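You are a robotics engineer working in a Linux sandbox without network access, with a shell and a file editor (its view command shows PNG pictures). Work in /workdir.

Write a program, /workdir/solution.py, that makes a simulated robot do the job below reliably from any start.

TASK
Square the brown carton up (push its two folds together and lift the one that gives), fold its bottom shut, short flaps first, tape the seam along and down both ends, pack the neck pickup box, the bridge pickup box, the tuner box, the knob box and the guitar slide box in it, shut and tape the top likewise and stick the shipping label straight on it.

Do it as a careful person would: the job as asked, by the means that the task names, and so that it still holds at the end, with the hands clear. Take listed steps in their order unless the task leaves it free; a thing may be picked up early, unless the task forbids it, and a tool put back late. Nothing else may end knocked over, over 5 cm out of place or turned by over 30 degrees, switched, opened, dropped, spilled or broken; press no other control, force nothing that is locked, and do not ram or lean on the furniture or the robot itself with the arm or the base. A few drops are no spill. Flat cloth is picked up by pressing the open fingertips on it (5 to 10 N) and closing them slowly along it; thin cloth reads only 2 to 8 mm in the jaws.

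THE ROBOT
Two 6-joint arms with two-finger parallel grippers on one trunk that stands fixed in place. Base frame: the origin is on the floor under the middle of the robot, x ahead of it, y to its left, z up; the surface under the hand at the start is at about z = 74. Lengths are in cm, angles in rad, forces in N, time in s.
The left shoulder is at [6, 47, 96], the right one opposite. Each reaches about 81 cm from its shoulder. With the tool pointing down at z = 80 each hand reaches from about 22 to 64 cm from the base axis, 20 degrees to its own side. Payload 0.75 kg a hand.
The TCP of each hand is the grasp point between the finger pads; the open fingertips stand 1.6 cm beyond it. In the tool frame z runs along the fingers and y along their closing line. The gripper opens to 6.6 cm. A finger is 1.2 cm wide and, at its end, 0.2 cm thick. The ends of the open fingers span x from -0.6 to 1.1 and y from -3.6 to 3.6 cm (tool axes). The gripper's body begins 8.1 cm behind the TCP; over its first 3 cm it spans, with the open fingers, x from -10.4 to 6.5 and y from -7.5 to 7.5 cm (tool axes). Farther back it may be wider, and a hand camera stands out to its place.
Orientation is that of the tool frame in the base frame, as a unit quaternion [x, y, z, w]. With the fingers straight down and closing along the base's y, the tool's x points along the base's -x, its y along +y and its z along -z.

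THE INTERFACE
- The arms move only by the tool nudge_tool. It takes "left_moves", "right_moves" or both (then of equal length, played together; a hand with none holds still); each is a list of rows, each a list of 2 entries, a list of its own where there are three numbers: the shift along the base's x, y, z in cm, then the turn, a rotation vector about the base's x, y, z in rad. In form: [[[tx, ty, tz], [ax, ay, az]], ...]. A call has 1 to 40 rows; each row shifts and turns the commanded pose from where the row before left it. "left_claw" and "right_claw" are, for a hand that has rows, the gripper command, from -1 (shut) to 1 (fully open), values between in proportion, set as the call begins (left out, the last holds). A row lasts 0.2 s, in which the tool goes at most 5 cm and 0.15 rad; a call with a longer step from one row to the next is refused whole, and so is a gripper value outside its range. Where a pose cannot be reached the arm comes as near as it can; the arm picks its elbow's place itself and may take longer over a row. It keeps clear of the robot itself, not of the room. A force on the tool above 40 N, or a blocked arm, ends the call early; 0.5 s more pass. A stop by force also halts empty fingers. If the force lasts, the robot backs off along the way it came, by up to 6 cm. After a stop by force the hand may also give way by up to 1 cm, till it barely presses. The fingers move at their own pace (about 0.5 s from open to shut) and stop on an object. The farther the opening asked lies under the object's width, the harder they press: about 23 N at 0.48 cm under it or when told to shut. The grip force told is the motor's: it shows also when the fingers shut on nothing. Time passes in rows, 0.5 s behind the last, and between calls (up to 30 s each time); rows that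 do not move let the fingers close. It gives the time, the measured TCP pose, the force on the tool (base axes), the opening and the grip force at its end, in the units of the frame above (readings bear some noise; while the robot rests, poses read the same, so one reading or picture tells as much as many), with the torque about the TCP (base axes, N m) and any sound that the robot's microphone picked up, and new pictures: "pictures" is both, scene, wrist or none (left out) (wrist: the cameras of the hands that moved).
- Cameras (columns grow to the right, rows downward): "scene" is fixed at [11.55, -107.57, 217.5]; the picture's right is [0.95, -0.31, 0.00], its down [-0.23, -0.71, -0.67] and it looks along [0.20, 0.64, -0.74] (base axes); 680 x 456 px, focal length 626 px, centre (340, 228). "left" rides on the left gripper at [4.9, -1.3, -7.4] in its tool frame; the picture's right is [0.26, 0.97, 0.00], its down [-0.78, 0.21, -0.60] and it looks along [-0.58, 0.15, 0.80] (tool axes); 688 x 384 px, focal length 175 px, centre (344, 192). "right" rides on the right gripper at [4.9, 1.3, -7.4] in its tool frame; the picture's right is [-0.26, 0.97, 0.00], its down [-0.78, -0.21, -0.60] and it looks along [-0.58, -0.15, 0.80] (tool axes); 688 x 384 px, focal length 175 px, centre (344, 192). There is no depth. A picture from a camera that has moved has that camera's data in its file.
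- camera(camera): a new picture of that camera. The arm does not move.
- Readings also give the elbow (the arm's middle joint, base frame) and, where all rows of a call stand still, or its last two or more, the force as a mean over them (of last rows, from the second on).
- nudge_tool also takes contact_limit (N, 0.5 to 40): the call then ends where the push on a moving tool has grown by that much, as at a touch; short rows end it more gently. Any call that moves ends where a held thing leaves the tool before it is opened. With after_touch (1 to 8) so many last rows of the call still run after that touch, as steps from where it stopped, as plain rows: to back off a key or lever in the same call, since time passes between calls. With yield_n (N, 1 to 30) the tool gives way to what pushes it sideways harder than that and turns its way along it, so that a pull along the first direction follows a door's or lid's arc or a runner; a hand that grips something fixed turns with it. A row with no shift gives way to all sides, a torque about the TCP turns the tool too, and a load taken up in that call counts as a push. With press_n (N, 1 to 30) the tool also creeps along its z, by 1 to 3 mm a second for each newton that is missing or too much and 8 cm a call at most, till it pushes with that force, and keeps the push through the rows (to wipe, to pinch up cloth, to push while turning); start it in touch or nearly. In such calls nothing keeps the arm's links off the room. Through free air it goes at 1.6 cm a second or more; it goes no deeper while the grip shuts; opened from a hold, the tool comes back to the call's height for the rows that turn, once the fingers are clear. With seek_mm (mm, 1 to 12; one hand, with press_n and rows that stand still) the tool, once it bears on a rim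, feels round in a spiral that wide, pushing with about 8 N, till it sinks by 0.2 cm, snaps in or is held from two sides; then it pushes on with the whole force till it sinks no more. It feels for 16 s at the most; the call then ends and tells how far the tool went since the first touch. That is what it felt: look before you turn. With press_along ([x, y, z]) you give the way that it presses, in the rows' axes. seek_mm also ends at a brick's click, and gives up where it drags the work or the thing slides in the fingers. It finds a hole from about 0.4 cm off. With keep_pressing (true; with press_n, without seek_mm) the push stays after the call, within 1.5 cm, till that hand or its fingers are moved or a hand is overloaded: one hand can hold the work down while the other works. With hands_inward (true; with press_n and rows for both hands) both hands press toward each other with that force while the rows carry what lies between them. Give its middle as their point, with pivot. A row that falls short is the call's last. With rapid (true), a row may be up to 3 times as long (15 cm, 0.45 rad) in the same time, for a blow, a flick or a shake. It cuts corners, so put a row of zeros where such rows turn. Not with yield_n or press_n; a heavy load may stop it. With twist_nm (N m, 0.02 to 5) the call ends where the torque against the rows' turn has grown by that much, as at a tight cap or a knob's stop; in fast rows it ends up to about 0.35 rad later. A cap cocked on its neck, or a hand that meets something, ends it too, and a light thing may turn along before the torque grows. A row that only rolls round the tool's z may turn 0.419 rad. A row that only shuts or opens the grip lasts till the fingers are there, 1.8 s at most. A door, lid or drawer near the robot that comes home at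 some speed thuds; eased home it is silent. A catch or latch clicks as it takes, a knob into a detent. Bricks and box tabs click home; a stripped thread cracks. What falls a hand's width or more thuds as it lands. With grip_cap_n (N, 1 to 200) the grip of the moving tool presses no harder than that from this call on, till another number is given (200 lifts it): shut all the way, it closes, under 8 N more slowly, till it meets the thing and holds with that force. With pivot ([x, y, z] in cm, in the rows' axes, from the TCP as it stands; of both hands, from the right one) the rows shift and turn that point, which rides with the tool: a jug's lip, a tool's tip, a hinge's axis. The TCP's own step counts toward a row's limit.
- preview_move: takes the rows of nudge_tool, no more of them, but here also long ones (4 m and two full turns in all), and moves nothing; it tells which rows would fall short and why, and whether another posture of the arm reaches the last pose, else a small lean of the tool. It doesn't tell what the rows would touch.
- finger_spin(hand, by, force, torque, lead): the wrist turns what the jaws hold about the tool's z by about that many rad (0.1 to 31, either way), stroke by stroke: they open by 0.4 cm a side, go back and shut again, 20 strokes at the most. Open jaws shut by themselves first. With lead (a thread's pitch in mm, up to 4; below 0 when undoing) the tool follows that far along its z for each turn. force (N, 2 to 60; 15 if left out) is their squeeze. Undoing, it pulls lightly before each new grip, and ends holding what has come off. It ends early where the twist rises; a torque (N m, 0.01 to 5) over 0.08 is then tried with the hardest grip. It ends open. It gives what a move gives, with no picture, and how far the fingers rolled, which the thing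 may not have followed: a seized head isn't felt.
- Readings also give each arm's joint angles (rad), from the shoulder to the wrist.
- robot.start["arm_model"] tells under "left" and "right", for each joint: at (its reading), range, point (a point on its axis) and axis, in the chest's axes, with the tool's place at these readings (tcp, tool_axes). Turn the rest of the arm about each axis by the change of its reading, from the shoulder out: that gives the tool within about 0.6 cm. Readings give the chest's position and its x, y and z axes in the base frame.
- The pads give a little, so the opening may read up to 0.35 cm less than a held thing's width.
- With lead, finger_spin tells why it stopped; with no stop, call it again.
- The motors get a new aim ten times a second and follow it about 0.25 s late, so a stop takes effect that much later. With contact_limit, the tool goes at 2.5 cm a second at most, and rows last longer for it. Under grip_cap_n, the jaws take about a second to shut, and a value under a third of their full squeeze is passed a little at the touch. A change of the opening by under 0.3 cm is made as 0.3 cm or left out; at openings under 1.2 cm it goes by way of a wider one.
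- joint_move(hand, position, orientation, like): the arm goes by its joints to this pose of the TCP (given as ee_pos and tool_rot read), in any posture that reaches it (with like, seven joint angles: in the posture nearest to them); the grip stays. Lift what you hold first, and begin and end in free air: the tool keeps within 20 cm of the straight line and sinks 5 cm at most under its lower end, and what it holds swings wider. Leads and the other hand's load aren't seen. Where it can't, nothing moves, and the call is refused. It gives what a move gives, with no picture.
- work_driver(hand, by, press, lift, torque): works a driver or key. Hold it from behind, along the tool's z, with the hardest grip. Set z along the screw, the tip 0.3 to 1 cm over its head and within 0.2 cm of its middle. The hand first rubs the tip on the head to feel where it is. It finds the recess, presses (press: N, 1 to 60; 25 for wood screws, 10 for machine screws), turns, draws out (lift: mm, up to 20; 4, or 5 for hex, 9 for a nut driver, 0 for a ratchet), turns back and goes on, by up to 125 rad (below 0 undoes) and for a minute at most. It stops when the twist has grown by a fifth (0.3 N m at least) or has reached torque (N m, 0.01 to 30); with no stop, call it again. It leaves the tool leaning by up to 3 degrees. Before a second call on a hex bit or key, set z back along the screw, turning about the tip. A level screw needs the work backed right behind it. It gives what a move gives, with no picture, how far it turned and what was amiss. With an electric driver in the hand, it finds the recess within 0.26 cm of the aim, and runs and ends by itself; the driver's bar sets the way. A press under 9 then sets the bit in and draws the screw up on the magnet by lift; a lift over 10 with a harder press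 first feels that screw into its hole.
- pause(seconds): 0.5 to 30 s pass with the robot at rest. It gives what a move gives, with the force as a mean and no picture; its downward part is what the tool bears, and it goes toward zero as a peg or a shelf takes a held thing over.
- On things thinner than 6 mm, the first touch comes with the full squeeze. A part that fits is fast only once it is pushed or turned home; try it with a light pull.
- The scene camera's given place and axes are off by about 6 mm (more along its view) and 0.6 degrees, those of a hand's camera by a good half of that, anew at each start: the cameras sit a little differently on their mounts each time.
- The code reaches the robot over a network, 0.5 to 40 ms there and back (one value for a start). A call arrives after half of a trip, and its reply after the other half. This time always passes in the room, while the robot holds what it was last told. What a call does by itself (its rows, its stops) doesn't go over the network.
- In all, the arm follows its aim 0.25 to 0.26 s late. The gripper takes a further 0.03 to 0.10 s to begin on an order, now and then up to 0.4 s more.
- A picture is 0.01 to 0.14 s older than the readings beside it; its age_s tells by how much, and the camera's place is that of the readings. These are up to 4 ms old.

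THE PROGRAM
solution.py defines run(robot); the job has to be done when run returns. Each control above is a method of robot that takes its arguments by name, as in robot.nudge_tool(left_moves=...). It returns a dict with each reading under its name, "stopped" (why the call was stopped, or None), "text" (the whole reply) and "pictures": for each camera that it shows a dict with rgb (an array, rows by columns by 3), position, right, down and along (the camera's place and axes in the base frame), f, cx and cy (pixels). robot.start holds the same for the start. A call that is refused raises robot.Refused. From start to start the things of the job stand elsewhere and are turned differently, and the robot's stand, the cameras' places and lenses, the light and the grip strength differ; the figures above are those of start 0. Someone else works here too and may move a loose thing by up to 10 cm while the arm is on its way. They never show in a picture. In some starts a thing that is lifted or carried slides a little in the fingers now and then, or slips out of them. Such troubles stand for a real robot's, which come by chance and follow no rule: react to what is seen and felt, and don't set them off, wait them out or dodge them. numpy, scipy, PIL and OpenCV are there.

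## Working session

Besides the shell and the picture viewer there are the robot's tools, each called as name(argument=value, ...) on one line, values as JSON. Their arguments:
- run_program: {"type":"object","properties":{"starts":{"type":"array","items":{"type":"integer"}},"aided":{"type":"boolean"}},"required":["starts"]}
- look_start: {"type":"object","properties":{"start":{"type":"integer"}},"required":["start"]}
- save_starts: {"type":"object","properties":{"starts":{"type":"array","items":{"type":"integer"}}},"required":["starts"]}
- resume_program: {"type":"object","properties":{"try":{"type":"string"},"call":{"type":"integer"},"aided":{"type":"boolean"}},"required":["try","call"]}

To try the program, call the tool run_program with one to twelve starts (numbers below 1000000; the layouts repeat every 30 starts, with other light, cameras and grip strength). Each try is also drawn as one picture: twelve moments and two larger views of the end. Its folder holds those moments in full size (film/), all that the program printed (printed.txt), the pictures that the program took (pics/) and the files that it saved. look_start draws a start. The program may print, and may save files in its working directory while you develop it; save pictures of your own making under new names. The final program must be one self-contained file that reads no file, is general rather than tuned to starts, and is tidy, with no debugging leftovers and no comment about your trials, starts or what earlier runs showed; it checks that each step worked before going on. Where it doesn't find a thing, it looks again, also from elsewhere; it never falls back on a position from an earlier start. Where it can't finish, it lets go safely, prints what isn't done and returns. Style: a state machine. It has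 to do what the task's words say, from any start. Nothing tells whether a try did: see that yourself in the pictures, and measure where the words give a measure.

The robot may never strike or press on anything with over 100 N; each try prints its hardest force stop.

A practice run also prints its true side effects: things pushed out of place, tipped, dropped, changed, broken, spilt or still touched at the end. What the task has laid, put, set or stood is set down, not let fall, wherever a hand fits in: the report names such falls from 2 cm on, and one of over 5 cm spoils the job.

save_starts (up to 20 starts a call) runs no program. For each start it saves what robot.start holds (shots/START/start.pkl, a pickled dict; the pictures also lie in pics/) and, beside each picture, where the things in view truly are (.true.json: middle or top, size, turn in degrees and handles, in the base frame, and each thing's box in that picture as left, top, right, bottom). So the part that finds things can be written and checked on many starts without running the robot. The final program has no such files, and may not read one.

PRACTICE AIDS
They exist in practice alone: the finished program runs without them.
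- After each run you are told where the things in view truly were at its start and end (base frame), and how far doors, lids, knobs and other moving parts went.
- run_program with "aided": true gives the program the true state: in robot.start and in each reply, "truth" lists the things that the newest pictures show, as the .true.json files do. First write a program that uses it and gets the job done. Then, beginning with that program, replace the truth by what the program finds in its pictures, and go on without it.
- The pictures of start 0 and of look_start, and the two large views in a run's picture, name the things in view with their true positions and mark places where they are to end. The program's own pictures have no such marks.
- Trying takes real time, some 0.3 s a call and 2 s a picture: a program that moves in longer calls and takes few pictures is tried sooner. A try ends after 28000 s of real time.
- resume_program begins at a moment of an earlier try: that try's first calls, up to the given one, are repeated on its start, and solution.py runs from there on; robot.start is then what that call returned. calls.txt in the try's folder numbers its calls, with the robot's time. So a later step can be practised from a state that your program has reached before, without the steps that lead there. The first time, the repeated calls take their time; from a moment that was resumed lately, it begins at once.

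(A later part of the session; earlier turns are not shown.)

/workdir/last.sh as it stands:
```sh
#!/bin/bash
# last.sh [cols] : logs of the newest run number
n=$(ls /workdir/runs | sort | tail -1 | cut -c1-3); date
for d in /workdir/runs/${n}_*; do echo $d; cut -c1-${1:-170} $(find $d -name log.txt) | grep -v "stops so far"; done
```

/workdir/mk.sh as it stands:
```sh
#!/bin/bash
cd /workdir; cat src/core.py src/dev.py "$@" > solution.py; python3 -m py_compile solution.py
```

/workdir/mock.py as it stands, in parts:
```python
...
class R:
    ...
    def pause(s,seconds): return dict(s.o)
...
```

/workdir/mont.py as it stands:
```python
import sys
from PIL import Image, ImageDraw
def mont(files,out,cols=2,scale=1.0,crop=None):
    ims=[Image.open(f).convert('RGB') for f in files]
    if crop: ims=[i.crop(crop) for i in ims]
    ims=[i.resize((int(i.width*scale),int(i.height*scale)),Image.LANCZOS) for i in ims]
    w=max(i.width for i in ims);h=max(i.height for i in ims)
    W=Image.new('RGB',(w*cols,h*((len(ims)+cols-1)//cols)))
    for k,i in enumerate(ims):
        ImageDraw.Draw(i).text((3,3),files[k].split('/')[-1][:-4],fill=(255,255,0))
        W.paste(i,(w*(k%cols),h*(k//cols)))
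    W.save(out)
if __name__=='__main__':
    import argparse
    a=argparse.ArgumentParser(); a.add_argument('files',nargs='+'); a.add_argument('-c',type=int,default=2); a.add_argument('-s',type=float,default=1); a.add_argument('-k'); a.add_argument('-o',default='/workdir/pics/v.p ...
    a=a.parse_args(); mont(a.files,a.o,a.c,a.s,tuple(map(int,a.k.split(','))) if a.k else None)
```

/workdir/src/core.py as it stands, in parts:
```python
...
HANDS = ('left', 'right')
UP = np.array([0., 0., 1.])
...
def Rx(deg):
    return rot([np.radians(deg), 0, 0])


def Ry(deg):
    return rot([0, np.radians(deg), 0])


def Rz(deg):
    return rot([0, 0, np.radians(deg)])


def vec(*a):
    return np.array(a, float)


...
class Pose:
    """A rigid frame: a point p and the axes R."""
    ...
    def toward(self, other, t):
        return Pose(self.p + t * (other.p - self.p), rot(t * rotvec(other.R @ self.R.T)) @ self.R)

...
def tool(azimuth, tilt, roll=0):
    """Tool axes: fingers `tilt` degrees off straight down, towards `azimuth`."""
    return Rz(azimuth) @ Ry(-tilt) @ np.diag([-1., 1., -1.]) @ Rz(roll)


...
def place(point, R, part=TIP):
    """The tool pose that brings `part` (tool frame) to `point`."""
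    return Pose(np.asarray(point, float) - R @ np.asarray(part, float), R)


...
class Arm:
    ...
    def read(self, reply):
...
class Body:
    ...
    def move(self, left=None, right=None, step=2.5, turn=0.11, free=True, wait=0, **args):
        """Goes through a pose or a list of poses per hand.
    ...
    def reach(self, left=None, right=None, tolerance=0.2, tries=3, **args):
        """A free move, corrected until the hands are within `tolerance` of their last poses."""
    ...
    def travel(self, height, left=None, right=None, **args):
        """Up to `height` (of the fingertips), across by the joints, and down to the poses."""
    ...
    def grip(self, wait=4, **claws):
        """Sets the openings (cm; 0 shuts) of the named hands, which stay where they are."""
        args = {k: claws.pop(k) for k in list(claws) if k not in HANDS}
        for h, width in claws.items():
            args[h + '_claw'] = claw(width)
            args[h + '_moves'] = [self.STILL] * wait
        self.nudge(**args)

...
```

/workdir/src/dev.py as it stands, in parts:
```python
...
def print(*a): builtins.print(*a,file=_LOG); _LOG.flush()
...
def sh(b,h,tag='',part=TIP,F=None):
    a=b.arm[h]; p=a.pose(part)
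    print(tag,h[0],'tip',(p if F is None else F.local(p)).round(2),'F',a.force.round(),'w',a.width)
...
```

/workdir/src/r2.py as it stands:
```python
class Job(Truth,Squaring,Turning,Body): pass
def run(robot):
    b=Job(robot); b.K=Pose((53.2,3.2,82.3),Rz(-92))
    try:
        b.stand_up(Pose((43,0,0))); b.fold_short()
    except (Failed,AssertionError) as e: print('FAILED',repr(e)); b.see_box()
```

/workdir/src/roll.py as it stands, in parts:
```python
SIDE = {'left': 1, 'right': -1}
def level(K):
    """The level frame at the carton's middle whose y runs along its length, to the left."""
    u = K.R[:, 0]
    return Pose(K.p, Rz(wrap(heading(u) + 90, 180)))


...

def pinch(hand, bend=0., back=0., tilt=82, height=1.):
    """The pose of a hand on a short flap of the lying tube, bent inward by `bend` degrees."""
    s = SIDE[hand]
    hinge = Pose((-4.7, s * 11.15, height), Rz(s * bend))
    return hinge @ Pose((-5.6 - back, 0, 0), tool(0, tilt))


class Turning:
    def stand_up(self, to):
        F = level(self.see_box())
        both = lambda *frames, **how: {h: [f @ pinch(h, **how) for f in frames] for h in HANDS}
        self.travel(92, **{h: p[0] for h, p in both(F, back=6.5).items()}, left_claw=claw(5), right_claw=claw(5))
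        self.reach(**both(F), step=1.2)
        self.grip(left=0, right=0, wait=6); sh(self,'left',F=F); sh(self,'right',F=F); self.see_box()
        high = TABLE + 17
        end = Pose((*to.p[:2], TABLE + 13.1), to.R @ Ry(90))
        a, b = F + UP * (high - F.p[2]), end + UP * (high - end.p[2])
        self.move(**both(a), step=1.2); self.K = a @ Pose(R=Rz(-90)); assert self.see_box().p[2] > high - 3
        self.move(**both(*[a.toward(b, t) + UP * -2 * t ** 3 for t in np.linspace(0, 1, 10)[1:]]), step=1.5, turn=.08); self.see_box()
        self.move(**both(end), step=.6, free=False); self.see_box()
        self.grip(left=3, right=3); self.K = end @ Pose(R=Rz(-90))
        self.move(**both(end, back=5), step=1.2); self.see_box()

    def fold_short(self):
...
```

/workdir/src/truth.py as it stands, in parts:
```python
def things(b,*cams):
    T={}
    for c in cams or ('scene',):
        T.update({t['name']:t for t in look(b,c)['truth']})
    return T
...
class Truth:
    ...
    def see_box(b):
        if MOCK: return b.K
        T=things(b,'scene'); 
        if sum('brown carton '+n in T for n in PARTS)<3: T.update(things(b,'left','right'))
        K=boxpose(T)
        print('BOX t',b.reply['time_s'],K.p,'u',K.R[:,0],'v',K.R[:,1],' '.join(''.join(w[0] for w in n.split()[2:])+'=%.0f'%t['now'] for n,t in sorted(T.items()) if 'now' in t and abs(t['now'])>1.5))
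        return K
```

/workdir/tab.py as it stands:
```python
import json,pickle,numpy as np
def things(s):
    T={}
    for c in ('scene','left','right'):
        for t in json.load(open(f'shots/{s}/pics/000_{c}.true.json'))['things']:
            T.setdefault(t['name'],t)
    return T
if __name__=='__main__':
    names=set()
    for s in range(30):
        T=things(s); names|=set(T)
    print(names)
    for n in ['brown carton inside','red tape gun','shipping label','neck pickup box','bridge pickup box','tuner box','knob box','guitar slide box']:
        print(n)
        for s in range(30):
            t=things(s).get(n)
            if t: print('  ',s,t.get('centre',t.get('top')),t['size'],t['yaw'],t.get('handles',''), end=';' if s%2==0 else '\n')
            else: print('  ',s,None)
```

```bash
cd /workdir && python3 - <<'EOF'
s=open('/workdir/src/roll.py').read()
s=s.replace("def pinch(hand, bend=0., back=0., tilt=82, height=1.):","def pinch(hand, bend=0., back=0., tilt=76, height=2.5):")
s=s.replace("self.move(**both(a), step=1.2); self.K","self.move(**both(a, bend=-25), step=1.2); self.K")
s=s.replace("for t in np.linspace(0, 1, 10)[1:]]), step=1.5, turn=.08); self.see_box()\n        self.move(**both(end), step=.6, free=False); self.see_box()\n        self.grip","for t in np.linspace(0, 1, 10)[1:]], bend=-25), step=1.5, turn=.08); self.see_box()\n        self.move(**both(end, bend=-25), step=.6, free=False); self.see_box()\n        self.grip")
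s=s.replace("self.move(**both(end, back=5), step=1.2)","self.move(**both(end, back=5, bend=-20), step=1.2)")
s=s.replace("Rz(s * bend))","Rz(s * bend))")
open('/workdir/src/roll.py','w').write(s)
EOF
./mk.sh src/square.py src/truth.py src/roll.py src/r2.py; python3 mock.py 7 r; cat /tmp/mock/log.txt; python3 -c "
exec(open('src/core.py').read());exec(open('src/square.py').read());exec(open('src/roll.py').read())
print(pinch('left',-25).p,pinch('left',0).p)"
```

```text
mock: fast joint right ['stand_up:493', 'travel:274'] [ 35.22 -14.76  94.62] [ 0.84  0.3   1.55 -0.01  1.28  0.83]
mock: fast joint left ['stand_up:500', 'move:242'] [43.21 15.71 97.86] [-0.76  0.05  2.08  1.02  0.17 -1.37]
mock ok 15 calls 40 s
 l tip [-9.2  11.35  1.63] F [1. 0. 0.] w 0.0
 r tip [ -9.18 -11.39   1.6 ] F [-0.  1.  0.] w 0.0
[-9.77532361 13.51666227  2.5       ] [-10.3   11.15   2.5 ]
```

```bash
cd /workdir && python3 - <<'EOF'
s=open('/workdir/src/roll.py').read()
s=s.replace("self.move(**both(a, bend=-25), step=1.2); self.K","self.move(**both(a), step=1.2); self.K")
s=s.replace("self.move(**both(*[a.toward(b, t) + UP * -2 * t ** 3 for t in np.linspace(0, 1, 10)[1:]], bend=-25), step=1.5, turn=.08)","self.move(**{h: [(a.toward(b, t) - UP * 2 * t ** 3) @ pinch(h, -25 * t ** 3) for t in np.linspace(0, 1, 10)[1:]] for h in HANDS}, step=1.5, turn=.08)")
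open('/workdir/src/roll.py','w').write(s)
EOF
./mk.sh src/square.py src/truth.py src/roll.py src/r2.py; python3 mock.py 7 r
```

```text
mock: fast joint right ['stand_up:493', 'travel:274'] [ 35.22 -14.76  94.62] [ 0.84  0.3   1.55 -0.01  1.28  0.83]
mock ok 15 calls 40 s
```

resume_program(try="040_start7", call=53, aided=true)

```text
start 7: the program ran to its end; ended at 119 s after 20 calls; force stops 0; side effects: ship carton left bottom is still touched; ship carton right bottom is still touched; ship carton does not stay where it was left; picture: runs/049_start7/film.png
truly, at the start (base frame, cm): neck pickup box middle [34.3, 33.8, 75.8], turned -113.0 degrees; brown carton inside top [44.3, 14.0, 82.3], turned -90.0 degrees; bridge pickup box middle [49.5, 39.4, 75.8], turned 130.0 degrees; tuner box middle [37.9, 51.3, 75.7], turned 65.0 degrees; knob box middle [52.6, 52.6, 75.3], turned -135.0 degrees; guitar slide box middle [56.0, -43.1, 75.5], turned 74.0 degrees; shipping label middle [59.3, 38.0, 81.5], turned -90.0 degrees; brown carton back bottom flap middle [39.7, -2.0, 75.1], turned to 0.0 degrees (shut 90.0, open 0.0); brown carton right bottom flap middle [40.1, -5.0, 74.5], turned to -0.0 degrees (shut 90.0, open 0.0); brown carton front bottom flap middle [39.7, 14.0, 74.2], turned to 0.0 degrees (shut 90.0, open 0.0); brown carton left bottom flap middle [40.1, 17.0, 74.8], turned to 0.0 degrees (shut 90.0, open 0.0); brown carton back wall middle [48.8, -2.0, 75.1], turned to 178.0 degrees (shut 90.0, open 0.0); brown carton right wall middle [48.8, -5.0, 74.5], turned to 2.0 degrees (shut 90.0, open 0.0); brown carton left wall middle [48.8, 17.0, 74.8], turned to 2.0 degrees (shut 90.0, open 0.0); brown carton back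 top flap middle [57.9, -2.0, 75.1], turned to 0.0 degrees (shut 90.0, open 0.0); brown carton right top flap middle [57.5, -5.0, 74.5], turned to -0.0 degrees (shut 90.0, open 0.0)
truly, at the end (base frame, cm): brown carton middle [41.5, -0.9, 95.2], turned -90.0 degrees; neck pickup box middle [34.3, 33.8, 75.8], turned -113.0 degrees; brown carton inside top [46.2, -0.8, 103.3], turned -90.0 degrees; guitar slide box middle [56.0, -43.1, 75.5], turned 74.0 degrees; brown carton right bottom flap middle [44.4, -14.2, 106.5], turned to -37.0 degrees (shut 90.0, open 0.0); brown carton left bottom flap middle [44.3, 13.0, 106.1], turned to -35.0 degrees (shut 90.0, open 0.0); brown carton right wall middle [48.5, -11.8, 99.7], turned to 91.4 degrees (shut 90.0, open 0.0); brown carton left wall middle [48.5, 10.6, 99.3], turned to 91.4 degrees (shut 90.0, open 0.0); brown carton back bottom flap middle [50.7, -0.3, 111.6], turned to 0.0 degrees (shut 90.0, open 0.0); brown carton back wall middle [55.5, -0.4, 103.8], turned to 88.6 degrees (shut 90.0, open 0.0); brown carton front bottom flap middle [36.8, -0.8, 103.0], turned to 0.0 degrees (shut 90.0, open 0.0); brown carton right top flap middle [53.1, -11.9, 92.2], turned to -0.0 degrees (shut 90.0, open 0.0); brown carton left top flap middle [53.1, 10.4, 91.9], turned to 0.0 degrees (shut 90.0, open 0.0); brown carton back top flap middle [60.2, -0.5, 95.9], turned to 0.9 degrees (shut 90.0, open 0.0); brown carton front top flap middle [46.3, -1.0, 87.5], turned to 0.5 degrees (shut 90.0, open 0.0)
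truly, parts that move: brown carton back bottom flap turns from 90 (shut) to 0 (open) degrees: 0 at the start, 0 to 0 on the way, 0 at the end; brown carton right bottom flap turns from 90 (shut) to 0 (open) degrees: -0 at the start, -37 to -0 on the way, -37 at the end; brown carton front bottom flap turns from 90 (shut) to 0 (open) degrees: 0 at the start, 0 to 0 on the way, 0 at the end; brown carton left bottom flap turns from 90 (shut) to 0 (open) degrees: 0 at the start, -35 to 0.4 on the way, -35 at the end; brown carton back wall turns from 90 (shut) to 0 (open) degrees: 178 at the start, 87.7 to 178 on the way, 88.6 at the end; brown carton right wall turns from 90 (shut) to 0 (open) degrees: 2 at the start, 2 to 92.3 on the way, 91.4 at the end; brown carton left wall turns from 90 (shut) to 0 (open) degrees: 2 at the start, 2 to 92.3 on the way, 91.4 at the end; brown carton back top flap turns from 90 (shut) to 0 (open) degrees: 0 at the start, 0 to 0.9 on the way, 0.9 at the end
```

```bash
cd /workdir && ./last.sh
```

```text
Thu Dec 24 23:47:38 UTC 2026
/workdir/runs/049_start7
BOX t 90.7 [53.19  3.19 82.38] u [-0.03 -1.    0.  ] v [ 1.   -0.03 -0.  ] bw=89 lw=91 rw=91
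 l tip [-8.9  10.9   2.07] F [ 3. -4. -1.] w 0.23
 r tip [ -8.72 -11.07   1.85] F [-2. -5.  3.] w 0.24
BOX t 103.0 [53.06  3.06 82.36] u [-0.02 -1.    0.01] v [ 1.   -0.02 -0.  ] bw=88 lw=92 rw=92
BOX t 105.1 [52.93  3.01 90.33] u [-0.02 -1.    0.02] v [ 1.   -0.02 -0.01] bw=88 lw=92 rw=92
BOX t 111.1 [41.93 -0.1  89.92] u [ 0.01 -1.    0.01] v [-0.05 -0.01 -1.  ] bw=88 lbf=-21 lw=92 rbf=-23 rw=92
BOX t 112.6 [41.75 -0.15 87.62] u [ 0.01 -1.   -0.01] v [-0.05  0.01 -1.  ] bw=88 lbf=-24 lw=92 rbf=-24 rw=92
BOX t 115.7 [44.8  -0.34 92.01] u [-0.   -1.    0.01] v [ 0.26 -0.01 -0.97] bw=89 lbf=-20 lw=91 rbf=-21 rw=91
BOX t 115.7 [44.8  -0.33 92.  ] u [-0.   -1.    0.01] v [ 0.26 -0.01 -0.97] bw=89 lbf=-20 lw=91 rbf=-21 rw=91
STOP stopped in row 14 (right hand): the arm was blocked; the commanded pose is now the measure
FAILED Failed('stopped in row 14 (right hand): the arm was blocked; the commanded pose is now the measured one')
BOX t 118.9 [48.52 -0.61 99.52] u [ 0.01 -1.    0.02] v [ 0.52 -0.01 -0.85] bw=89 lbf=-35 lw=91 rbf=-37 rw=91
```

```bash
cd /workdir && python3 - <<'EOF'
s=open('/workdir/src/roll.py').read()
s=s.replace("""        self.grip(left=3, right=3); self.K = end @ Pose(R=Rz(-90))
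        self.move(**both(end, back=5, bend=-20), step=1.2); self.see_box()
""","""        loose = {h: end @ Pose(pinch(h, -3).p, pinch(h, -25).R) for h in HANDS}; self.K = end @ Pose(R=Rz(-90))
        self.move(**loose, step=.8, left_claw=1, right_claw=1); self.see_box()
        self.move(**{h: p + UP * 5.5 for h, p in loose.items()}, step=1.2); self.see_box()
""")
open('/workdir/src/roll.py','w').write(s)
EOF
./mk.sh src/square.py src/truth.py src/roll.py src/r2.py; python3 mock.py 7 r
```

```text
mock: fast joint right ['stand_up:493', 'travel:274'] [ 35.22 -14.76  94.62] [ 0.84  0.3   1.55 -0.01  1.28  0.83]
mock ok 15 calls 40 s
```

resume_program(try="040_start7", call=53, aided=true)

```text
start 7: the program ran to its end; ended at 133 s after 25 calls; force stops 0; side effects: none; picture: runs/050_start7/film.png
truly, at the start (base frame, cm): neck pickup box middle [34.3, 33.8, 75.8], turned -113.0 degrees; brown carton inside top [44.3, 14.0, 82.3], turned -90.0 degrees; bridge pickup box middle [49.5, 39.4, 75.8], turned 130.0 degrees; tuner box middle [37.9, 51.3, 75.7], turned 65.0 degrees; knob box middle [52.6, 52.6, 75.3], turned -135.0 degrees; guitar slide box middle [56.0, -43.1, 75.5], turned 74.0 degrees; shipping label middle [59.3, 38.0, 81.5], turned -90.0 degrees; brown carton back bottom flap middle [39.7, -2.0, 75.1], turned to 0.0 degrees (shut 90.0, open 0.0); brown carton right bottom flap middle [40.1, -5.0, 74.5], turned to -0.0 degrees (shut 90.0, open 0.0); brown carton front bottom flap middle [39.7, 14.0, 74.2], turned to 0.0 degrees (shut 90.0, open 0.0); brown carton left bottom flap middle [40.1, 17.0, 74.8], turned to 0.0 degrees (shut 90.0, open 0.0); brown carton back wall middle [48.8, -2.0, 75.1], turned to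 178.0 degrees (shut 90.0, open 0.0); brown carton right wall middle [48.8, -5.0, 74.5], turned to 2.0 degrees (shut 90.0, open 0.0); brown carton left wall middle [48.8, 17.0, 74.8], turned to 2.0 degrees (shut 90.0, open 0.0); brown carton back top flap middle [57.9, -2.0, 75.1], turned to 0.0 degrees (shut 90.0, open 0.0); brown carton right top flap middle [57.5, -5.0, 74.5], turned to -0.0 degrees (shut 90.0, open 0.0)
truly, at the end (base frame, cm): brown carton middle [34.2, 0.2, 87.1], turned -91.0 degrees; neck pickup box middle [34.3, 33.8, 75.8], turned -113.0 degrees; brown carton inside top [42.4, 0.1, 91.6], turned -91.0 degrees; guitar slide box middle [56.0, -43.1, 75.5], turned 74.0 degrees; shipping label middle [59.3, 38.0, 81.5], turned -90.0 degrees; brown carton right bottom flap middle [42.4, -7.8, 94.0], turned to 58.0 degrees (shut 90.0, open 0.0); brown carton right wall middle [42.3, -11.3, 87.1], turned to 88.4 degrees (shut 90.0, open 0.0); brown carton left wall middle [42.6, 11.1, 87.1], turned to 88.4 degrees (shut 90.0, open 0.0); brown carton back bottom flap middle [50.6, -0.4, 96.3], turned to -0.3 degrees (shut 90.0, open 0.0); brown carton front bottom flap middle [34.2, 0.2, 96.3], turned to 0.0 degrees (shut 90.0, open 0.0); brown carton back wall middle [50.6, -0.4, 87.1], turned to 91.6 degrees (shut 90.0, open 0.0); brown carton right top flap middle [42.3, -11.3, 78.4], turned to -0.0 degrees (shut 90.0, open 0.0); brown carton left top flap middle [42.6, 11.1, 78.4], turned to 0.0 degrees (shut 90.0, open 0.0); brown carton back top flap middle [50.6, -0.4, 78.0], turned to 0.1 degrees (shut 90.0, open 0.0); brown carton front top flap middle [34.4, 0.2, 78.0], turned to 2.6 degrees (shut 90.0, open 0.0); label feeder middle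 [61.9, 38.0, 77.7], turned -90.0 degrees
truly, parts that move: brown carton back bottom flap turns from 90 (shut) to 0 (open) degrees: 0 at the start, -0.3 to 2.8 on the way, -0.3 at the end; brown carton right bottom flap turns from 90 (shut) to 0 (open) degrees: -0 at the start, -24.6 to 104.1 on the way, 58 at the end; brown carton front bottom flap turns from 90 (shut) to 0 (open) degrees: 0 at the start, 0 to 0 on the way, 0 at the end; brown carton left bottom flap turns from 90 (shut) to 0 (open) degrees: 0 at the start, -23.1 to 108.5 on the way, 60.2 at the end; brown carton back wall turns from 90 (shut) to 0 (open) degrees: 178 at the start, 87.4 to 178 on the way, 91.6 at the end; brown carton right wall turns from 90 (shut) to 0 (open) degrees: 2 at the start, 2 to 92.6 on the way, 88.4 at the end; brown carton left wall turns from 90 (shut) to 0 (open) degrees: 2 at the start, 2 to 92.6 on the way, 88.4 at the end; brown carton back top flap turns from 90 (shut) to 0 (open) degrees: 0 at the start, 0 to 9.6 on the way, 0.1 at the end
```

```bash
cd /workdir && ./last.sh
```

```text
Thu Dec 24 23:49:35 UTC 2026
/workdir/runs/050_start7
BOX t 90.7 [53.19  3.19 82.38] u [-0.03 -1.    0.  ] v [ 1.   -0.03 -0.  ] bw=89 lw=91 rw=91
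 l tip [-8.95 10.97  1.87] F [ 1. -4.  1.] w 0.24
 r tip [ -8.91 -11.06   2.01] F [ 3.  6. -1.] w 0.24
BOX t 102.3 [52.96  3.08 82.34] u [-0.02 -1.    0.02] v [ 1.   -0.02 -0.  ] bw=87 lw=93 rw=93
BOX t 104.5 [52.91  3.14 90.35] u [-0.03 -1.    0.01] v [ 1.   -0.03 -0.01] bw=88 lw=92 rw=92
BOX t 110.4 [42.05 -0.38 89.72] u [ 0.   -1.    0.01] v [-0.04 -0.01 -1.  ] bw=87 lbf=-22 lw=93 rbf=-23 rw=93
BOX t 111.8 [41.78 -0.23 87.65] u [ 0.01 -1.    0.01] v [-0.05 -0.01 -1.  ] bw=87 lbf=-23 lw=92 rbf=-25 rw=93
BOX t 112.9 [42.5  -0.03 87.14] u [-0.01 -1.    0.  ] v [-0.  0. -1.] bw=91 lbf=-8 lw=89 rbf=-9 rw=89
BOX t 114.5 [42.5  -0.03 87.14] u [-0.01 -1.    0.  ] v [-0.  0. -1.] bw=91 lbf=-8 lw=89 rbf=-9 rw=89
BOX t 114.5 [42.5  -0.03 87.14] u [-0.01 -1.    0.  ] v [-0.  0. -1.] bw=91 lbf=-8 lw=89 rbf=-9 rw=89
BOX t 124.8 [42.51 -0.03 87.13] u [-0.01 -1.    0.  ] v [ 0. -0. -1.] bw=91 lbf=89 lw=89 rbf=90 rw=89
BOX t 129.1 [43.7  -0.14 87.19] u [-0.   -1.   -0.01] v [-0.01  0.01 -1.  ] bbf=3 btf=10 bw=92 lbf=108 lw=88 rbf=104 rw=88
BOX t 133.2 [42.44 -0.12 87.14] u [-0.02 -1.   -0.  ] v [-0.  0. -1.] bw=92 ftf=3 lw=88 rbf=58 rw=88
```

```bash
cd /workdir && ls runs/050_start7/pics runs/050_start7/film | tr '\n' ' '; tail -14 runs/050_start7/calls.txt | cut -c1-120; python3 mont.py $(ls runs/050_start7/pics/*scene.png | tail -4) -c 2 -s 2 -k 180,60,560,340
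```

```text
runs/050_start7/film: 00_91s.png 01_91s.png 02_97s.png 03_102s.png 04_104s.png 05_110s.png 06_112s.png 07_114s.png 08_114s.png 09_125s.png 10_129s.png 11_133s.png  runs/050_start7/pics: 070_scene.json 070_scene.png 071_scene.json 071_scene.png 079_scene.json 079_scene.png 081_scene.json 081_scene.png 084_scene.json 084_scene.png 086_scene.json 086_scene.png 088_scene.json 088_scene.png 090_scene.json 090_scene.png 091_scene.json 091_scene.png 095_scene.json 095_scene.png 097_scene.json 097_scene.png 099_scene.json 099_scene.png 65 111.8 s nudge_tool
66 111.8 s camera
67 112.9 s nudge_tool
68 112.9 s camera
69 114.5 s nudge_tool
70 114.5 s camera
71 114.5 s camera
72 119.2 s nudge_tool
73 124.8 s nudge_tool
74 124.8 s camera
75 129.1 s nudge_tool
76 129.1 s camera
77 133.2 s nudge_tool
78 133.3 s camera
```

View /workdir/pics/v.png

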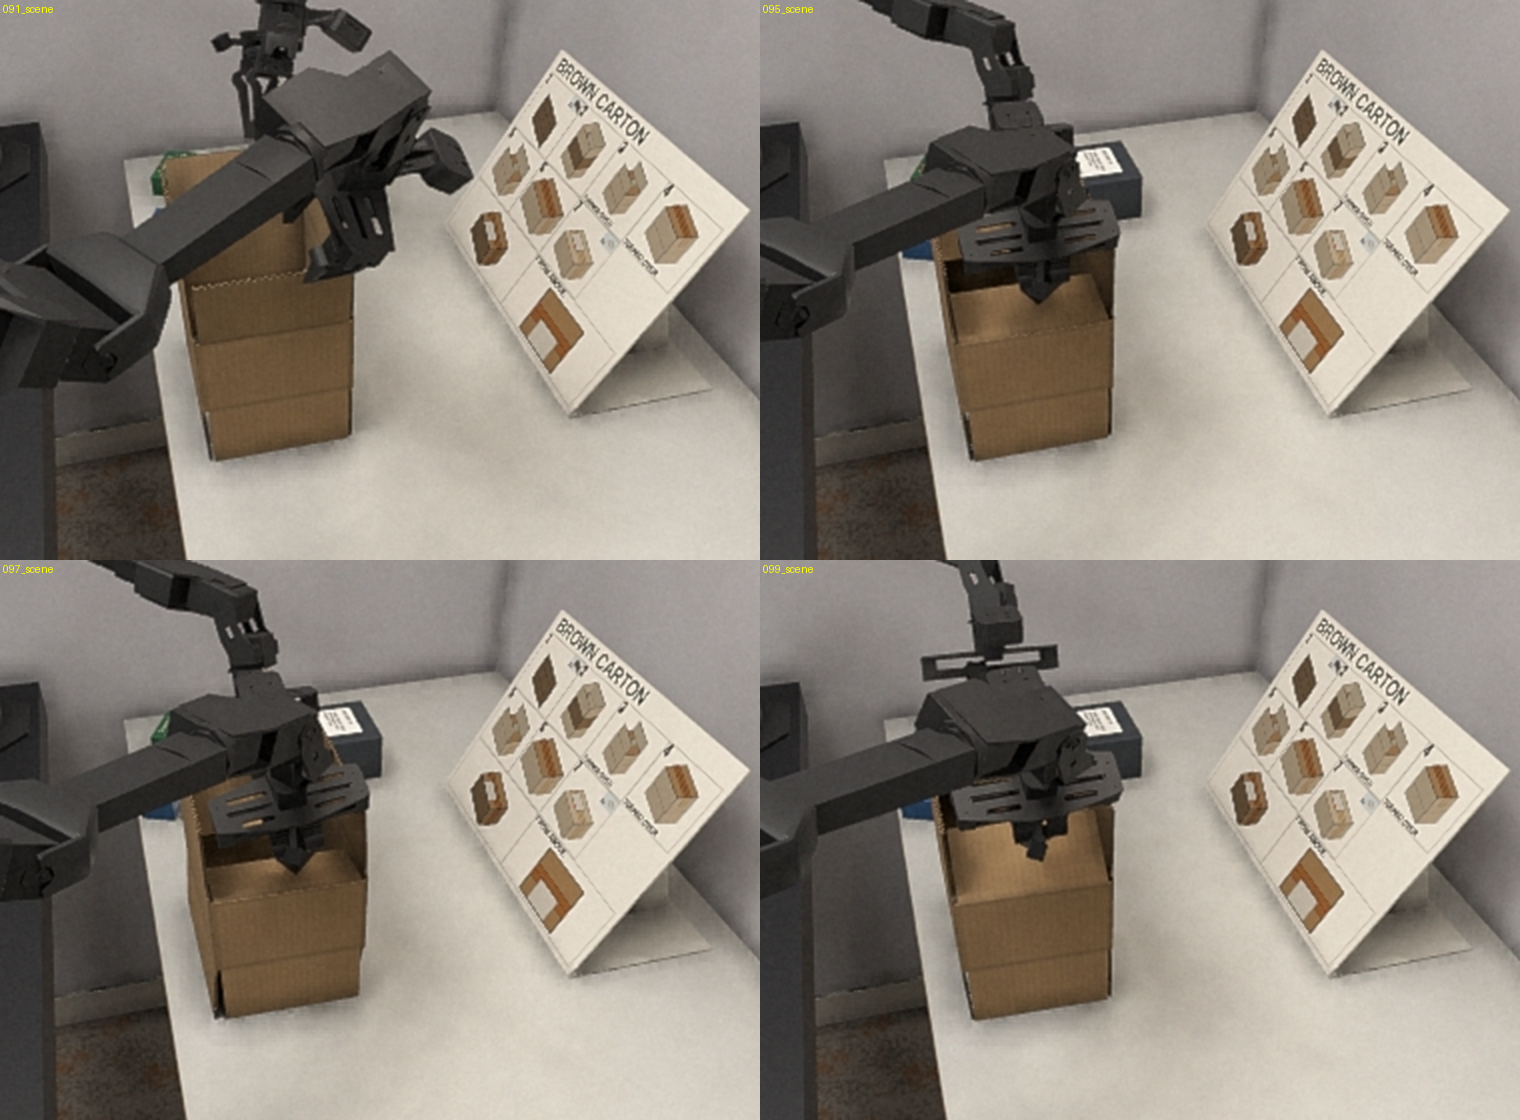

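```bash
cd /workdir && python3 -c "
from tab import things
for n,t in things(7).items():
    if 'carton' in n: print(n,{k:v for k,v in t.items() if k not in('name','box')})
" | cut -c1-330
cat > src/r2.py <<'EOF'
class Job(Truth,Squaring,Turning,Body): pass
def run(robot):
    b=Job(robot); b.K=Pose((42.5,0,87.1),Rz(-90))
    F=level(b.see_box())
    def arc(hand,a,r=3.5):
        s=SIDE[hand]
        return F@place(vec(0,s*11.15,4.7)+Rx(s*a)@vec(0,s*.15,r),tool(-90*s,22,0))
    def st(tag):
        print(tag); [sh(b,h,F=F) for h in HANDS]; b.see_box()
    try:
        st('start')
        b.move(**{h:arc(h,88) for h in HANDS},step=.5,free=False); st(88)
        for a in (105,115,125):
            b.move(**{h:arc(h,a) for h in HANDS},step=.3,free=False); st(a)
        robot.pause(seconds=30)
        b.move(**{h:[arc(h,a) for a in (100,80,60,30)] for h in HANDS},step=.4,free=False); st('after 30 s')
        robot.pause(seconds=20); st('later')
        def larc(hand,a,r=6):
            s=SIDE[hand]
            return F@place(vec(-s*8.15,s*3,5.05)+Ry(s*a)@vec(-s*.15,0,r),tool(-90*s+s*30,30,0))
        b.travel(103,**{h:larc(h,-25) for h in HANDS})
        for A in ((-10,0,10),(20,30),(45,60),(75,88)):
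            b.move(**{h:[larc(h,a) for a in A] for h in HANDS},step=.6,free=False); st(A[-1])
    except (Failed,AssertionError) as e: print('FAILED',repr(e)); b.see_box()
EOF
./mk.sh src/square.py src/truth.py src/roll.py src/r2.py; python3 mock.py 7 r; tail -1 /tmp/mock/log.txt
```

```text
brown carton inside {'top': [44.3, 14.0, 82.3], 'size': [20.8, 14.8], 'yaw': -90.0}
brown carton back bottom flap {'centre': [39.7, -2.0, 75.1], 'handles': [[36.4, -5.6, 75.1]], 'moves': 'turns', 'axis': [0.0, -1.0, 0.0], 'pivot': [43.7, -2.0, 75.1], 'now': 0.0, 'shut_open': [90.0, 0.0]}
brown carton right bottom flap {'centre': [40.1, -5.0, 74.5], 'handles': [[36.8, -2.4, 74.4]], 'moves': 'turns', 'axis': [0.0, 1.0, -0.03], 'pivot': [44.1, -5.0, 74.5], 'now': -0.0, 'shut_open': [90.0, 0.0]}
brown carton front bottom flap {'centre': [39.7, 14.0, 74.2], 'handles': [[36.4, 17.6, 74.2]], 'moves': 'turns', 'axis': [0.0, 1.0, 0.0], 'pivot': [43.7, 14.0, 74.2], 'now': 0.0, 'shut_open': [90.0, 0.0]}
brown carton left bottom flap {'centre': [40.1, 17.0, 74.8], 'handles': [[36.8, 14.4, 74.9]], 'moves': 'turns', 'axis': [0.0, -1.0, 0.03], 'pivot': [44.1, 17.0, 74.8], 'now': 0.0, 'shut_open': [90.0, 0.0]}
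brown carton back wall {'centre': [48.8, -2.0, 75.1], 'moves': 'turns', 'axis': [-1.0, 0.0, 0.0], 'pivot': [48.8, -13.0, 74.9], 'now': 178.0, 'shut_open': [90.0, 0.0]}
brown carton right wall {'centre': [48.8, -5.0, 74.5], 'moves': 'turns', 'axis': [-1.0, 0.0, 0.0], 'pivot': [48.8, 3.0, 74.3], 'now': 2.0, 'shut_open': [90.0, 0.0]}
brown carton left wall {'centre': [48.8, 17.0, 74.8], 'moves': 'turns', 'axis': [-1.0, 0.0, 0.0], 'pivot': [48.8, 9.0, 74.9], 'now': 2.0, 'shut_open': [90.0, 0.0]}
brown carton back top flap {'centre': [57.9, -2.0, 75.1], 'handles': [[61.2, -2.0, 75.1]], 'moves': 'turns', 'axis': [0.0, 1.0, 0.0], 'pivot': [53.9, -2.0, 75.1], 'now': 0.0, 'shut_open': [90.0, 0.0]}
brown carton right top flap {'centre': [57.5, -5.0, 74.5], 'handles': [[60.8, -5.0, 74.5]], 'moves': 'turns', 'axis': [0.0, -1.0, 0.03], 'pivot': [53.5, -5.0, 74.5], 'now': -0.0, 'shut_open': [90.0, 0.0]}
mock: fast joint right ['move:242', 'nudge:221'] [ 35.18 -14.82  92.02] [ 0.84  0.33  1.59 -0.01  1.22  0.81]
mock: limit right ['travel:274', 'move:242'] [ 53.    -3.36 104.77] [ 0.7   0.85  0.35  0.17  1.44 -0.33]
mock ok 11 calls 32 s
 r tip [ 2.13 -3.01  5.05] F [-0.  1.  0.] w 6.6
```

```bash
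cd /workdir && sed -i 's/tool(-90\*s+s\*30,30,0))/tool(-90*s+s*20,42,0))/; s/b.travel(103,/b.travel(102,/; s/s\*3,5.05/s*4,5.05/' src/r2.py && ./mk.sh src/square.py src/truth.py src/roll.py src/r2.py; python3 mock.py 7 r
```

```text
mock: fast joint right ['move:242', 'nudge:221'] [ 35.18 -14.82  92.02] [ 0.84  0.33  1.59 -0.01  1.22  0.81]
mock ok 11 calls 32 s
```

resume_program(try="050_start7", call=73, aided=true)

```text
start 7: the program ran to its end; ended at 193 s after 22 calls; force stops 0; side effects: ship carton back bottom is still touched; ship carton front bottom is still touched; picture: runs/051_start7/film.png
truly, at the start (base frame, cm): neck pickup box middle [34.3, 33.8, 75.8], turned -113.0 degrees; brown carton inside top [44.3, 14.0, 82.3], turned -90.0 degrees; bridge pickup box middle [49.5, 39.4, 75.8], turned 130.0 degrees; tuner box middle [37.9, 51.3, 75.7], turned 65.0 degrees; knob box middle [52.6, 52.6, 75.3], turned -135.0 degrees; guitar slide box middle [56.0, -43.1, 75.5], turned 74.0 degrees; shipping label middle [59.3, 38.0, 81.5], turned -90.0 degrees; brown carton back bottom flap middle [39.7, -2.0, 75.1], turned to 0.0 degrees (shut 90.0, open 0.0); brown carton right bottom flap middle [40.1, -5.0, 74.5], turned to -0.0 degrees (shut 90.0, open 0.0); brown carton front bottom flap middle [39.7, 14.0, 74.2], turned to 0.0 degrees (shut 90.0, open 0.0); brown carton left bottom flap middle [40.1, 17.0, 74.8], turned to 0.0 degrees (shut 90.0, open 0.0); brown carton back wall middle [48.8, -2.0, 75.1], turned to 178.0 degrees (shut 90.0, open 0.0); brown carton right wall middle [48.8, -5.0, 74.5], turned to 2.0 degrees (shut 90.0, open 0.0); brown carton left wall middle [48.8, 17.0, 74.8], turned to 2.0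 degrees (shut 90.0, open 0.0); brown carton back top flap middle [57.9, -2.0, 75.1], turned to 0.0 degrees (shut 90.0, open 0.0); brown carton right top flap middle [57.5, -5.0, 74.5], turned to -0.0 degrees (shut 90.0, open 0.0)
truly, at the end (base frame, cm): brown carton middle [36.7, -0.1, 87.0], turned -116.0 degrees; brown carton inside top [43.9, -3.6, 91.6], turned -116.0 degrees; knob box middle [52.6, 52.6, 75.3], turned -135.0 degrees; guitar slide box middle [56.0, -43.1, 75.5], turned 74.0 degrees; shipping label middle [59.3, 38.0, 81.5], turned -90.0 degrees; brown carton front bottom flap middle [36.6, -0.1, 96.1], turned to 2.0 degrees (shut 90.0, open 0.0); brown carton back bottom flap middle [50.9, -7.0, 96.5], turned to 4.3 degrees (shut 90.0, open 0.0); brown carton left bottom flap middle [47.3, 3.5, 94.2], turned to 55.3 degrees (shut 90.0, open 0.0); brown carton right bottom flap middle [40.5, -10.7, 94.2], turned to 55.5 degrees (shut 90.0, open 0.0); brown carton back wall middle [51.4, -7.2, 87.4], turned to 90.1 degrees (shut 90.0, open 0.0); brown carton left wall middle [48.9, 6.4, 87.2], turned to 89.9 degrees (shut 90.0, open 0.0); brown carton right wall middle [39.2, -13.8, 87.2], turned to 89.9 degrees (shut 90.0, open 0.0); brown carton front top flap middle [37.6, -0.6, 77.9], turned to 11.5 degrees (shut 90.0, open 0.0); brown carton back top flap middle [51.7, -7.4, 78.3], turned to -1.0 degrees (shut 90.0, open 0.0); brown carton left top flap middle [49.1, 6.3, 78.4], turned to 0.0 degrees (shut 90.0, open 0.0); brown carton right top flap middle [39.4, -13.9, 78.4], turned to -0.0 degrees (shut 90.0, open 0.0)
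truly, parts that move: brown carton back bottom flap turns from 90 (shut) to 0 (open) degrees: 0 at the start, -0.1 to 4.4 on the way, 4.3 at the end; brown carton right bottom flap turns from 90 (shut) to 0 (open) degrees: -0 at the start, -24.6 to 93.5 on the way, 55.5 at the end; brown carton front bottom flap turns from 90 (shut) to 0 (open) degrees: 0 at the start, 0 to 4.3 on the way, 2 at the end; brown carton left bottom flap turns from 90 (shut) to 0 (open) degrees: 0 at the start, -23.1 to 93.3 on the way, 55.3 at the end; brown carton back wall turns from 90 (shut) to 0 (open) degrees: 178 at the start, 87.4 to 178 on the way, 90.1 at the end; brown carton right wall turns from 90 (shut) to 0 (open) degrees: 2 at the start, 2 to 92.6 on the way, 89.9 at the end; brown carton left wall turns from 90 (shut) to 0 (open) degrees: 2 at the start, 2 to 92.6 on the way, 89.9 at the end; brown carton back top flap turns from 90 (shut) to 0 (open) degrees: 0 at the start, -5.7 to 0.4 on the way, -1 at the end
```

```bash
cd /workdir && ./last.sh
```

```text
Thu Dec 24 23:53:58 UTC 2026
/workdir/runs/051_start7
BOX t 124.8 [42.51 -0.03 87.13] u [-0.01 -1.    0.  ] v [ 0. -0. -1.] bw=91 lbf=89 lw=89 rbf=90 rw=89
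start
 l tip [1.2  6.31 5.26] F [-7. 13.  4.] w 0.0
 r tip [ 1.09 -6.21  5.28] F [ -9. -16.   4.] w 0.0
BOX t 124.8 [42.51 -0.03 87.13] u [-0.01 -1.    0.  ] v [ 0. -0. -1.] bw=91 lbf=89 lw=89 rbf=90 rw=89
88
 l tip [-0.59  6.29  5.26] F [12. -9.  4.] w 0.0
 r tip [-0.7  -6.37  5.34] F [9. 9. 5.] w 0.0
BOX t 126.1 [40.85 -0.08 87.07] u [-0.02 -1.   -0.  ] v [ 0.01 -0.   -1.  ] btf=-6 bw=91 ftf=11 lbf=89 lw=89 rbf=89 rw=89
105
 l tip [-0.22  6.31  5.11] F [ 4. -3. 16.] w 0.0
 r tip [-0.33 -6.39  5.2 ] F [ 4.  3. 19.] w 0.0
BOX t 127.5 [41.19 -0.08 87.1 ] u [-0.02 -1.   -0.  ] v [ 0. -0. -1.] btf=-4 bw=91 ftf=9 lbf=91 lw=89 rbf=91 rw=89
115
 l tip [0.03 6.31 5.05] F [ 7. -4. 22.] w 0.0
 r tip [-0.05 -6.39  5.08] F [ 5.  3. 21.] w 0.0
BOX t 128.6 [41.46 -0.08 87.11] u [-0.01 -1.   -0.  ] v [ 0. -0. -1.] bbf=2 btf=-2 bw=91 ftf=7 lbf=92 lw=89 rbf=93 rw=89
125
 l tip [0.04 6.31 5.  ] F [ 9. -9. 23.] w 0.0
 r tip [-0.06 -6.4   5.04] F [ 5.  6. 25.] w 0.0
BOX t 129.7 [41.47 -0.08 87.11] u [-0.01 -1.   -0.  ] v [ 0. -0. -1.] bbf=3 btf=-2 bw=91 ftf=7 lbf=93 lw=89 rbf=94 rw=89
after 30 s
 l tip [-1.18  8.28  6.98] F [10. -8. -1.] w 0.0
 r tip [-1.22 -8.44  6.93] F [10. 10. -1.] w 0.0
BOX t 164.2 [41.85 -0.23 87.14] u [-0.02 -1.   -0.  ] v [-0.  0. -1.] bw=92 ftf=3 lw=88 rbf=57 rw=88
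later
 l tip [-1.18  8.28  6.98] F [10. -8. -1.] w 0.0
 r tip [-1.22 -8.44  6.93] F [10. 10. -1.] w 0.0
BOX t 164.2 [41.85 -0.23 87.14] u [-0.02 -1.   -0.  ] v [-0.  0. -1.] bw=92 ftf=3 lw=88 rbf=55 rw=88
10
 l tip [-8.    3.65  9.97] F [-12.  11.   0.] w 0.0
 r tip [ 9.05 -5.96 11.15] F [18.  4. 10.] w 0.0
BOX t 189.8 [42.26 -1.7  87.02] u [-0.24 -0.97 -0.  ] v [ 0.02 -0.   -1.  ] bbf=4 btf=-3 bw=90 fbf=4 ftf=14 lw=90 rbf=56 rw=90
30
 l tip [-6.5   3.37  9.9 ] F [-17.  14.   7.] w 0.0
 r tip [ 9.11 -7.58 11.23] F [21. -1. 13.] w 0.0
BOX t 191.2 [42.99 -2.62 86.99] u [-0.35 -0.94  0.  ] v [ 0.02 -0.01 -1.  ] bbf=4 btf=-2 bw=90 fbf=4 ftf=15 lw=90 rbf=56 rw=90
STOP stopped in row 6 (right hand): the arm was blocked; the commanded pose is now the measured
FAILED Failed('stopped in row 6 (right hand): the arm was blocked; the commanded pose is now the measured one')
BOX t 193.1 [44.05 -3.7  87.19] u [-0.43 -0.9   0.  ] v [ 0.02 -0.01 -1.  ] bbf=4 bw=90 fbf=2 ftf=12 lw=90 rbf=56 rw=90
```

```bash
cd /workdir && cat > src/r2.py <<'EOF'
class Job(Truth,Squaring,Turning,Body): pass
def run(robot):
    b=Job(robot); b.K=Pose((42.5,0,87.1),Rz(-90))
    F=level(b.see_box())
    def arc(hand,a,r=3.2):
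        s=SIDE[hand]
        return F@place(vec(0,s*11.15,4.7)+Rx(s*a)@vec(0,s*.5,r),tool(-90*s,38,0))
    def st(tag):
        print(tag); [sh(b,h,F=F) for h in HANDS]; b.see_box()
    go=lambda A,**k:b.move(**{h:[arc(h,a) for a in A] for h in HANDS},free=False,**k)
    try:
        b.move(**{h:[b.arm[h].goal+vec(0,SIDE[h]*4,0),arc(h,0)+vec(0,SIDE[h]*4,6),arc(h,0)+vec(0,SIDE[h]*1,0)] for h in HANDS},left_claw=-1,right_claw=-1)
        b.reach(**{h:arc(h,0)+vec(0,SIDE[h]*.7,0) for h in HANDS}); st('start')
        go((0,20,40,60,80,90),step=.5); st(90)
        for a in (105,120,135):
            go([a],step=.3); st(a)
        robot.pause(seconds=10)
        go((100,80,60,30),step=.4); st('after')
        def larc(hand,a,r=6):
            s=SIDE[hand]
            return F@place(vec(-s*8.15,0,5.05)+Ry(s*a)@vec(-s*.5,0,r),tool(-90*s+s*20,42,0))
        b.travel(102,**{h:larc(h,-25) for h in HANDS})
        for A in ((-10,0,10),(20,30),(45,60)):
            b.move(**{h:[larc(h,a) for a in A] for h in HANDS},step=.6,free=False); st(A[-1])
    except (Failed,AssertionError) as e: print('FAILED',repr(e)); b.see_box()
EOF
./mk.sh src/square.py src/truth.py src/roll.py src/r2.py; python3 mock.py 7 r
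```

```text
mock: fast joint right ['move:242', 'nudge:221'] [ 35.14 -17.04  92.57] [ 0.8   0.27  1.67 -0.01  1.2   0.8 ]
mock ok 14 calls 26 s
```

resume_program(try="050_start7", call=71, aided=true)

```text
start 7: the program ran to its end; ended at 149 s after 22 calls; force stops 0; side effects: ship carton back bottom is still touched; picture: runs/052_start7/film.png
truly, at the start (base frame, cm): neck pickup box middle [34.3, 33.8, 75.8], turned -113.0 degrees; brown carton inside top [44.3, 14.0, 82.3], turned -90.0 degrees; bridge pickup box middle [49.5, 39.4, 75.8], turned 130.0 degrees; tuner box middle [37.9, 51.3, 75.7], turned 65.0 degrees; knob box middle [52.6, 52.6, 75.3], turned -135.0 degrees; guitar slide box middle [56.0, -43.1, 75.5], turned 74.0 degrees; shipping label middle [59.3, 38.0, 81.5], turned -90.0 degrees; brown carton back bottom flap middle [39.7, -2.0, 75.1], turned to 0.0 degrees (shut 90.0, open 0.0); brown carton right bottom flap middle [40.1, -5.0, 74.5], turned to -0.0 degrees (shut 90.0, open 0.0); brown carton front bottom flap middle [39.7, 14.0, 74.2], turned to 0.0 degrees (shut 90.0, open 0.0); brown carton left bottom flap middle [40.1, 17.0, 74.8], turned to 0.0 degrees (shut 90.0, open 0.0); brown carton back wall middle [48.8, -2.0, 75.1], turned to 178.0 degrees (shut 90.0, open 0.0); brown carton right wall middle [48.8, -5.0, 74.5], turned to 2.0 degrees (shut 90.0, open 0.0); brown carton left wall middle [48.8, 17.0, 74.8], turned to 2.0 degrees (shut 90.0, open 0.0); brown carton back top flap middle [57.9, -2.0, 75.1], turned to 0.0 degrees (shut 90.0, open 0.0); brown carton right top flap middle [57.5, -5.0, 74.5], turned to -0.0 degrees (shut 90.0, open 0.0)
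truly, at the end (base frame, cm): brown carton middle [35.7, -0.8, 87.6], turned -105.0 degrees; brown carton inside top [43.5, -3.2, 92.1], turned -105.0 degrees; tuner box middle [37.9, 51.3, 75.7], turned 65.0 degrees; knob box middle [52.6, 52.6, 75.3], turned -135.0 degrees; guitar slide box middle [56.0, -43.1, 75.5], turned 74.0 degrees; shipping label middle [59.3, 38.0, 81.5], turned -90.0 degrees; brown carton front bottom flap middle [35.8, -1.3, 96.7], turned to 2.9 degrees (shut 90.0, open 0.0); brown carton back bottom flap middle [50.9, -5.8, 96.8], turned to 4.9 degrees (shut 90.0, open 0.0); brown carton back wall middle [51.4, -5.5, 87.7], turned to 91.4 degrees (shut 90.0, open 0.0); brown carton right bottom flap middle [41.7, -10.4, 93.0], turned to 76.3 degrees (shut 90.0, open 0.0); brown carton left bottom flap middle [45.3, 3.7, 94.1], turned to 68.7 degrees (shut 90.0, open 0.0); brown carton right wall middle [40.7, -14.0, 87.2], turned to 88.6 degrees (shut 90.0, open 0.0); brown carton left wall middle [46.5, 7.6, 88.1], turned to 88.6 degrees (shut 90.0, open 0.0); brown carton front top flap middle [36.1, -0.5, 78.5], turned to 3.2 degrees (shut 90.0, open 0.0); brown carton back top flap middle [51.7, -5.2, 78.6], turned to -1.2 degrees (shut 90.0, open 0.0); brown carton right top flap middle [40.8, -13.6, 78.4], turned to -0.0 degrees (shut 90.0, open 0.0)
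truly, parts that move: brown carton back bottom flap turns from 90 (shut) to 0 (open) degrees: 0 at the start, 0 to 8.5 on the way, 4.9 at the end; brown carton right bottom flap turns from 90 (shut) to 0 (open) degrees: -0 at the start, -24.6 to 130.7 on the way, 76.3 at the end; brown carton front bottom flap turns from 90 (shut) to 0 (open) degrees: 0 at the start, 0 to 6.8 on the way, 2.9 at the end; brown carton left bottom flap turns from 90 (shut) to 0 (open) degrees: 0 at the start, -23.1 to 122.7 on the way, 68.7 at the end; brown carton back wall turns from 90 (shut) to 0 (open) degrees: 178 at the start, 87.4 to 178 on the way, 91.4 at the end; brown carton right wall turns from 90 (shut) to 0 (open) degrees: 2 at the start, 2 to 92.6 on the way, 88.6 at the end; brown carton left wall turns from 90 (shut) to 0 (open) degrees: 2 at the start, 2 to 92.6 on the way, 88.6 at the end; brown carton back top flap turns from 90 (shut) to 0 (open) degrees: 0 at the start, -1.4 to 4.3 on the way, -1.2 at the end
```

```bash
cd /workdir && ./last.sh
```

```text
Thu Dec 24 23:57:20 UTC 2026
/workdir/runs/052_start7
BOX t 114.5 [42.5  -0.03 87.14] u [-0.01 -1.    0.  ] v [-0.  0. -1.] bw=91 lbf=-8 lw=89 rbf=-9 rw=89
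start
 l tip [-0.11 12.37  7.74] F [-0.  1.  3.] w 0.0
 r tip [  0.03 -12.33   7.84] F [6. 3. 1.] w 0.0
BOX t 119.8 [42.5  -0.02 87.14] u [-0.01 -1.   -0.  ] v [-0.  0. -1.] bw=91 lbf=-8 lw=89 rbf=-9 rw=89
90
 l tip [2.42 9.91 5.99] F [ 4.  9. 11.] w 0.0
 r tip [ 2.35 -9.95  5.92] F [  0. -11.  12.] w 0.0
BOX t 123.5 [42.44 -0.05 87.14] u [ 0. -1.  0.] v [-0. -0. -1.] bw=92 lbf=50 lw=88 rbf=52 rw=88
105
 l tip [2.69 9.85 5.89] F [ 6.  9. 18.] w 0.0
 r tip [ 2.62 -9.95  5.87] F [  2. -12.  21.] w 0.0
BOX t 124.7 [42.71 -0.05 87.13] u [-0. -1.  0.] v [ 0. -0. -1.] btf=3 bw=92 lbf=52 lw=88 rbf=53 rw=88
120
 l tip [2.89 9.81 5.86] F [ 4.  9. 22.] w 0.0
 r tip [ 2.84 -9.92  5.85] F [  1. -11.  24.] w 0.0
BOX t 125.8 [42.92 -0.06 87.12] u [-0. -1.  0.] v [-0. -0. -1.] btf=4 bw=92 lw=88 rbf=55 rw=88
135
 l tip [2.77 9.67 5.65] F [ 8.  3. 24.] w 0.0
 r tip [ 2.73 -9.73  5.58] F [ 6. -4. 25.] w 0.0
BOX t 126.9 [42.75 -0.03 87.13] u [ 0. -1. -0.] v [-0.  0. -1.] bw=92 lbf=71 lw=88 rbf=78 rw=88
after
 l tip [0.02 9.71 7.48] F [ 9. -7. -2.] w 0.0
 r tip [ -0.03 -10.09   7.32] F [10.  6. -2.] w 0.0
BOX t 141.2 [42.32 -0.04 87.14] u [-0. -1. -0.] v [-0.  0. -1.] bw=92 lw=88 rbf=76 rw=88
10
 l tip [-9.02 -0.67 10.56] F [-12.  11.   1.] w 0.0
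 r tip [ 9.99 -1.99 10.97] F [19.  7.  4.] w 0.0
BOX t 145.7 [42.08 -1.12 87.31] u [-0.11 -0.99 -0.02] v [ 0.    0.02 -1.  ] bbf=8 bw=91 fbf=6 ftf=6 lbf=69 lw=89 rbf=76 rw=89
30
 l tip [-8.33 -1.61 10.8 ] F [-18.  14.   7.] w 0.0
 r tip [10.38 -3.92 11.31] F [24.  4.  6.] w 0.0
BOX t 147.0 [42.55 -2.1  87.61] u [-0.18 -0.98 -0.05] v [ 0.01  0.05 -1.  ] bbf=8 bw=90 fbf=7 ftf=6 lbf=69 lw=90 rbf=76 rw=90
STOP stopped in row 6 (right hand): the arm was blocked (hand on something outside); the comman
FAILED Failed('stopped in row 6 (right hand): the arm was blocked (hand on something outside); the commanded pose is now the measured one')
BOX t 148.8 [43.57 -3.2  87.66] u [-0.27 -0.96 -0.05] v [ 0.02  0.04 -1.  ] bbf=5 bw=91 fbf=3 ftf=3 lbf=69 lw=89 rbf=76 rw=89
```

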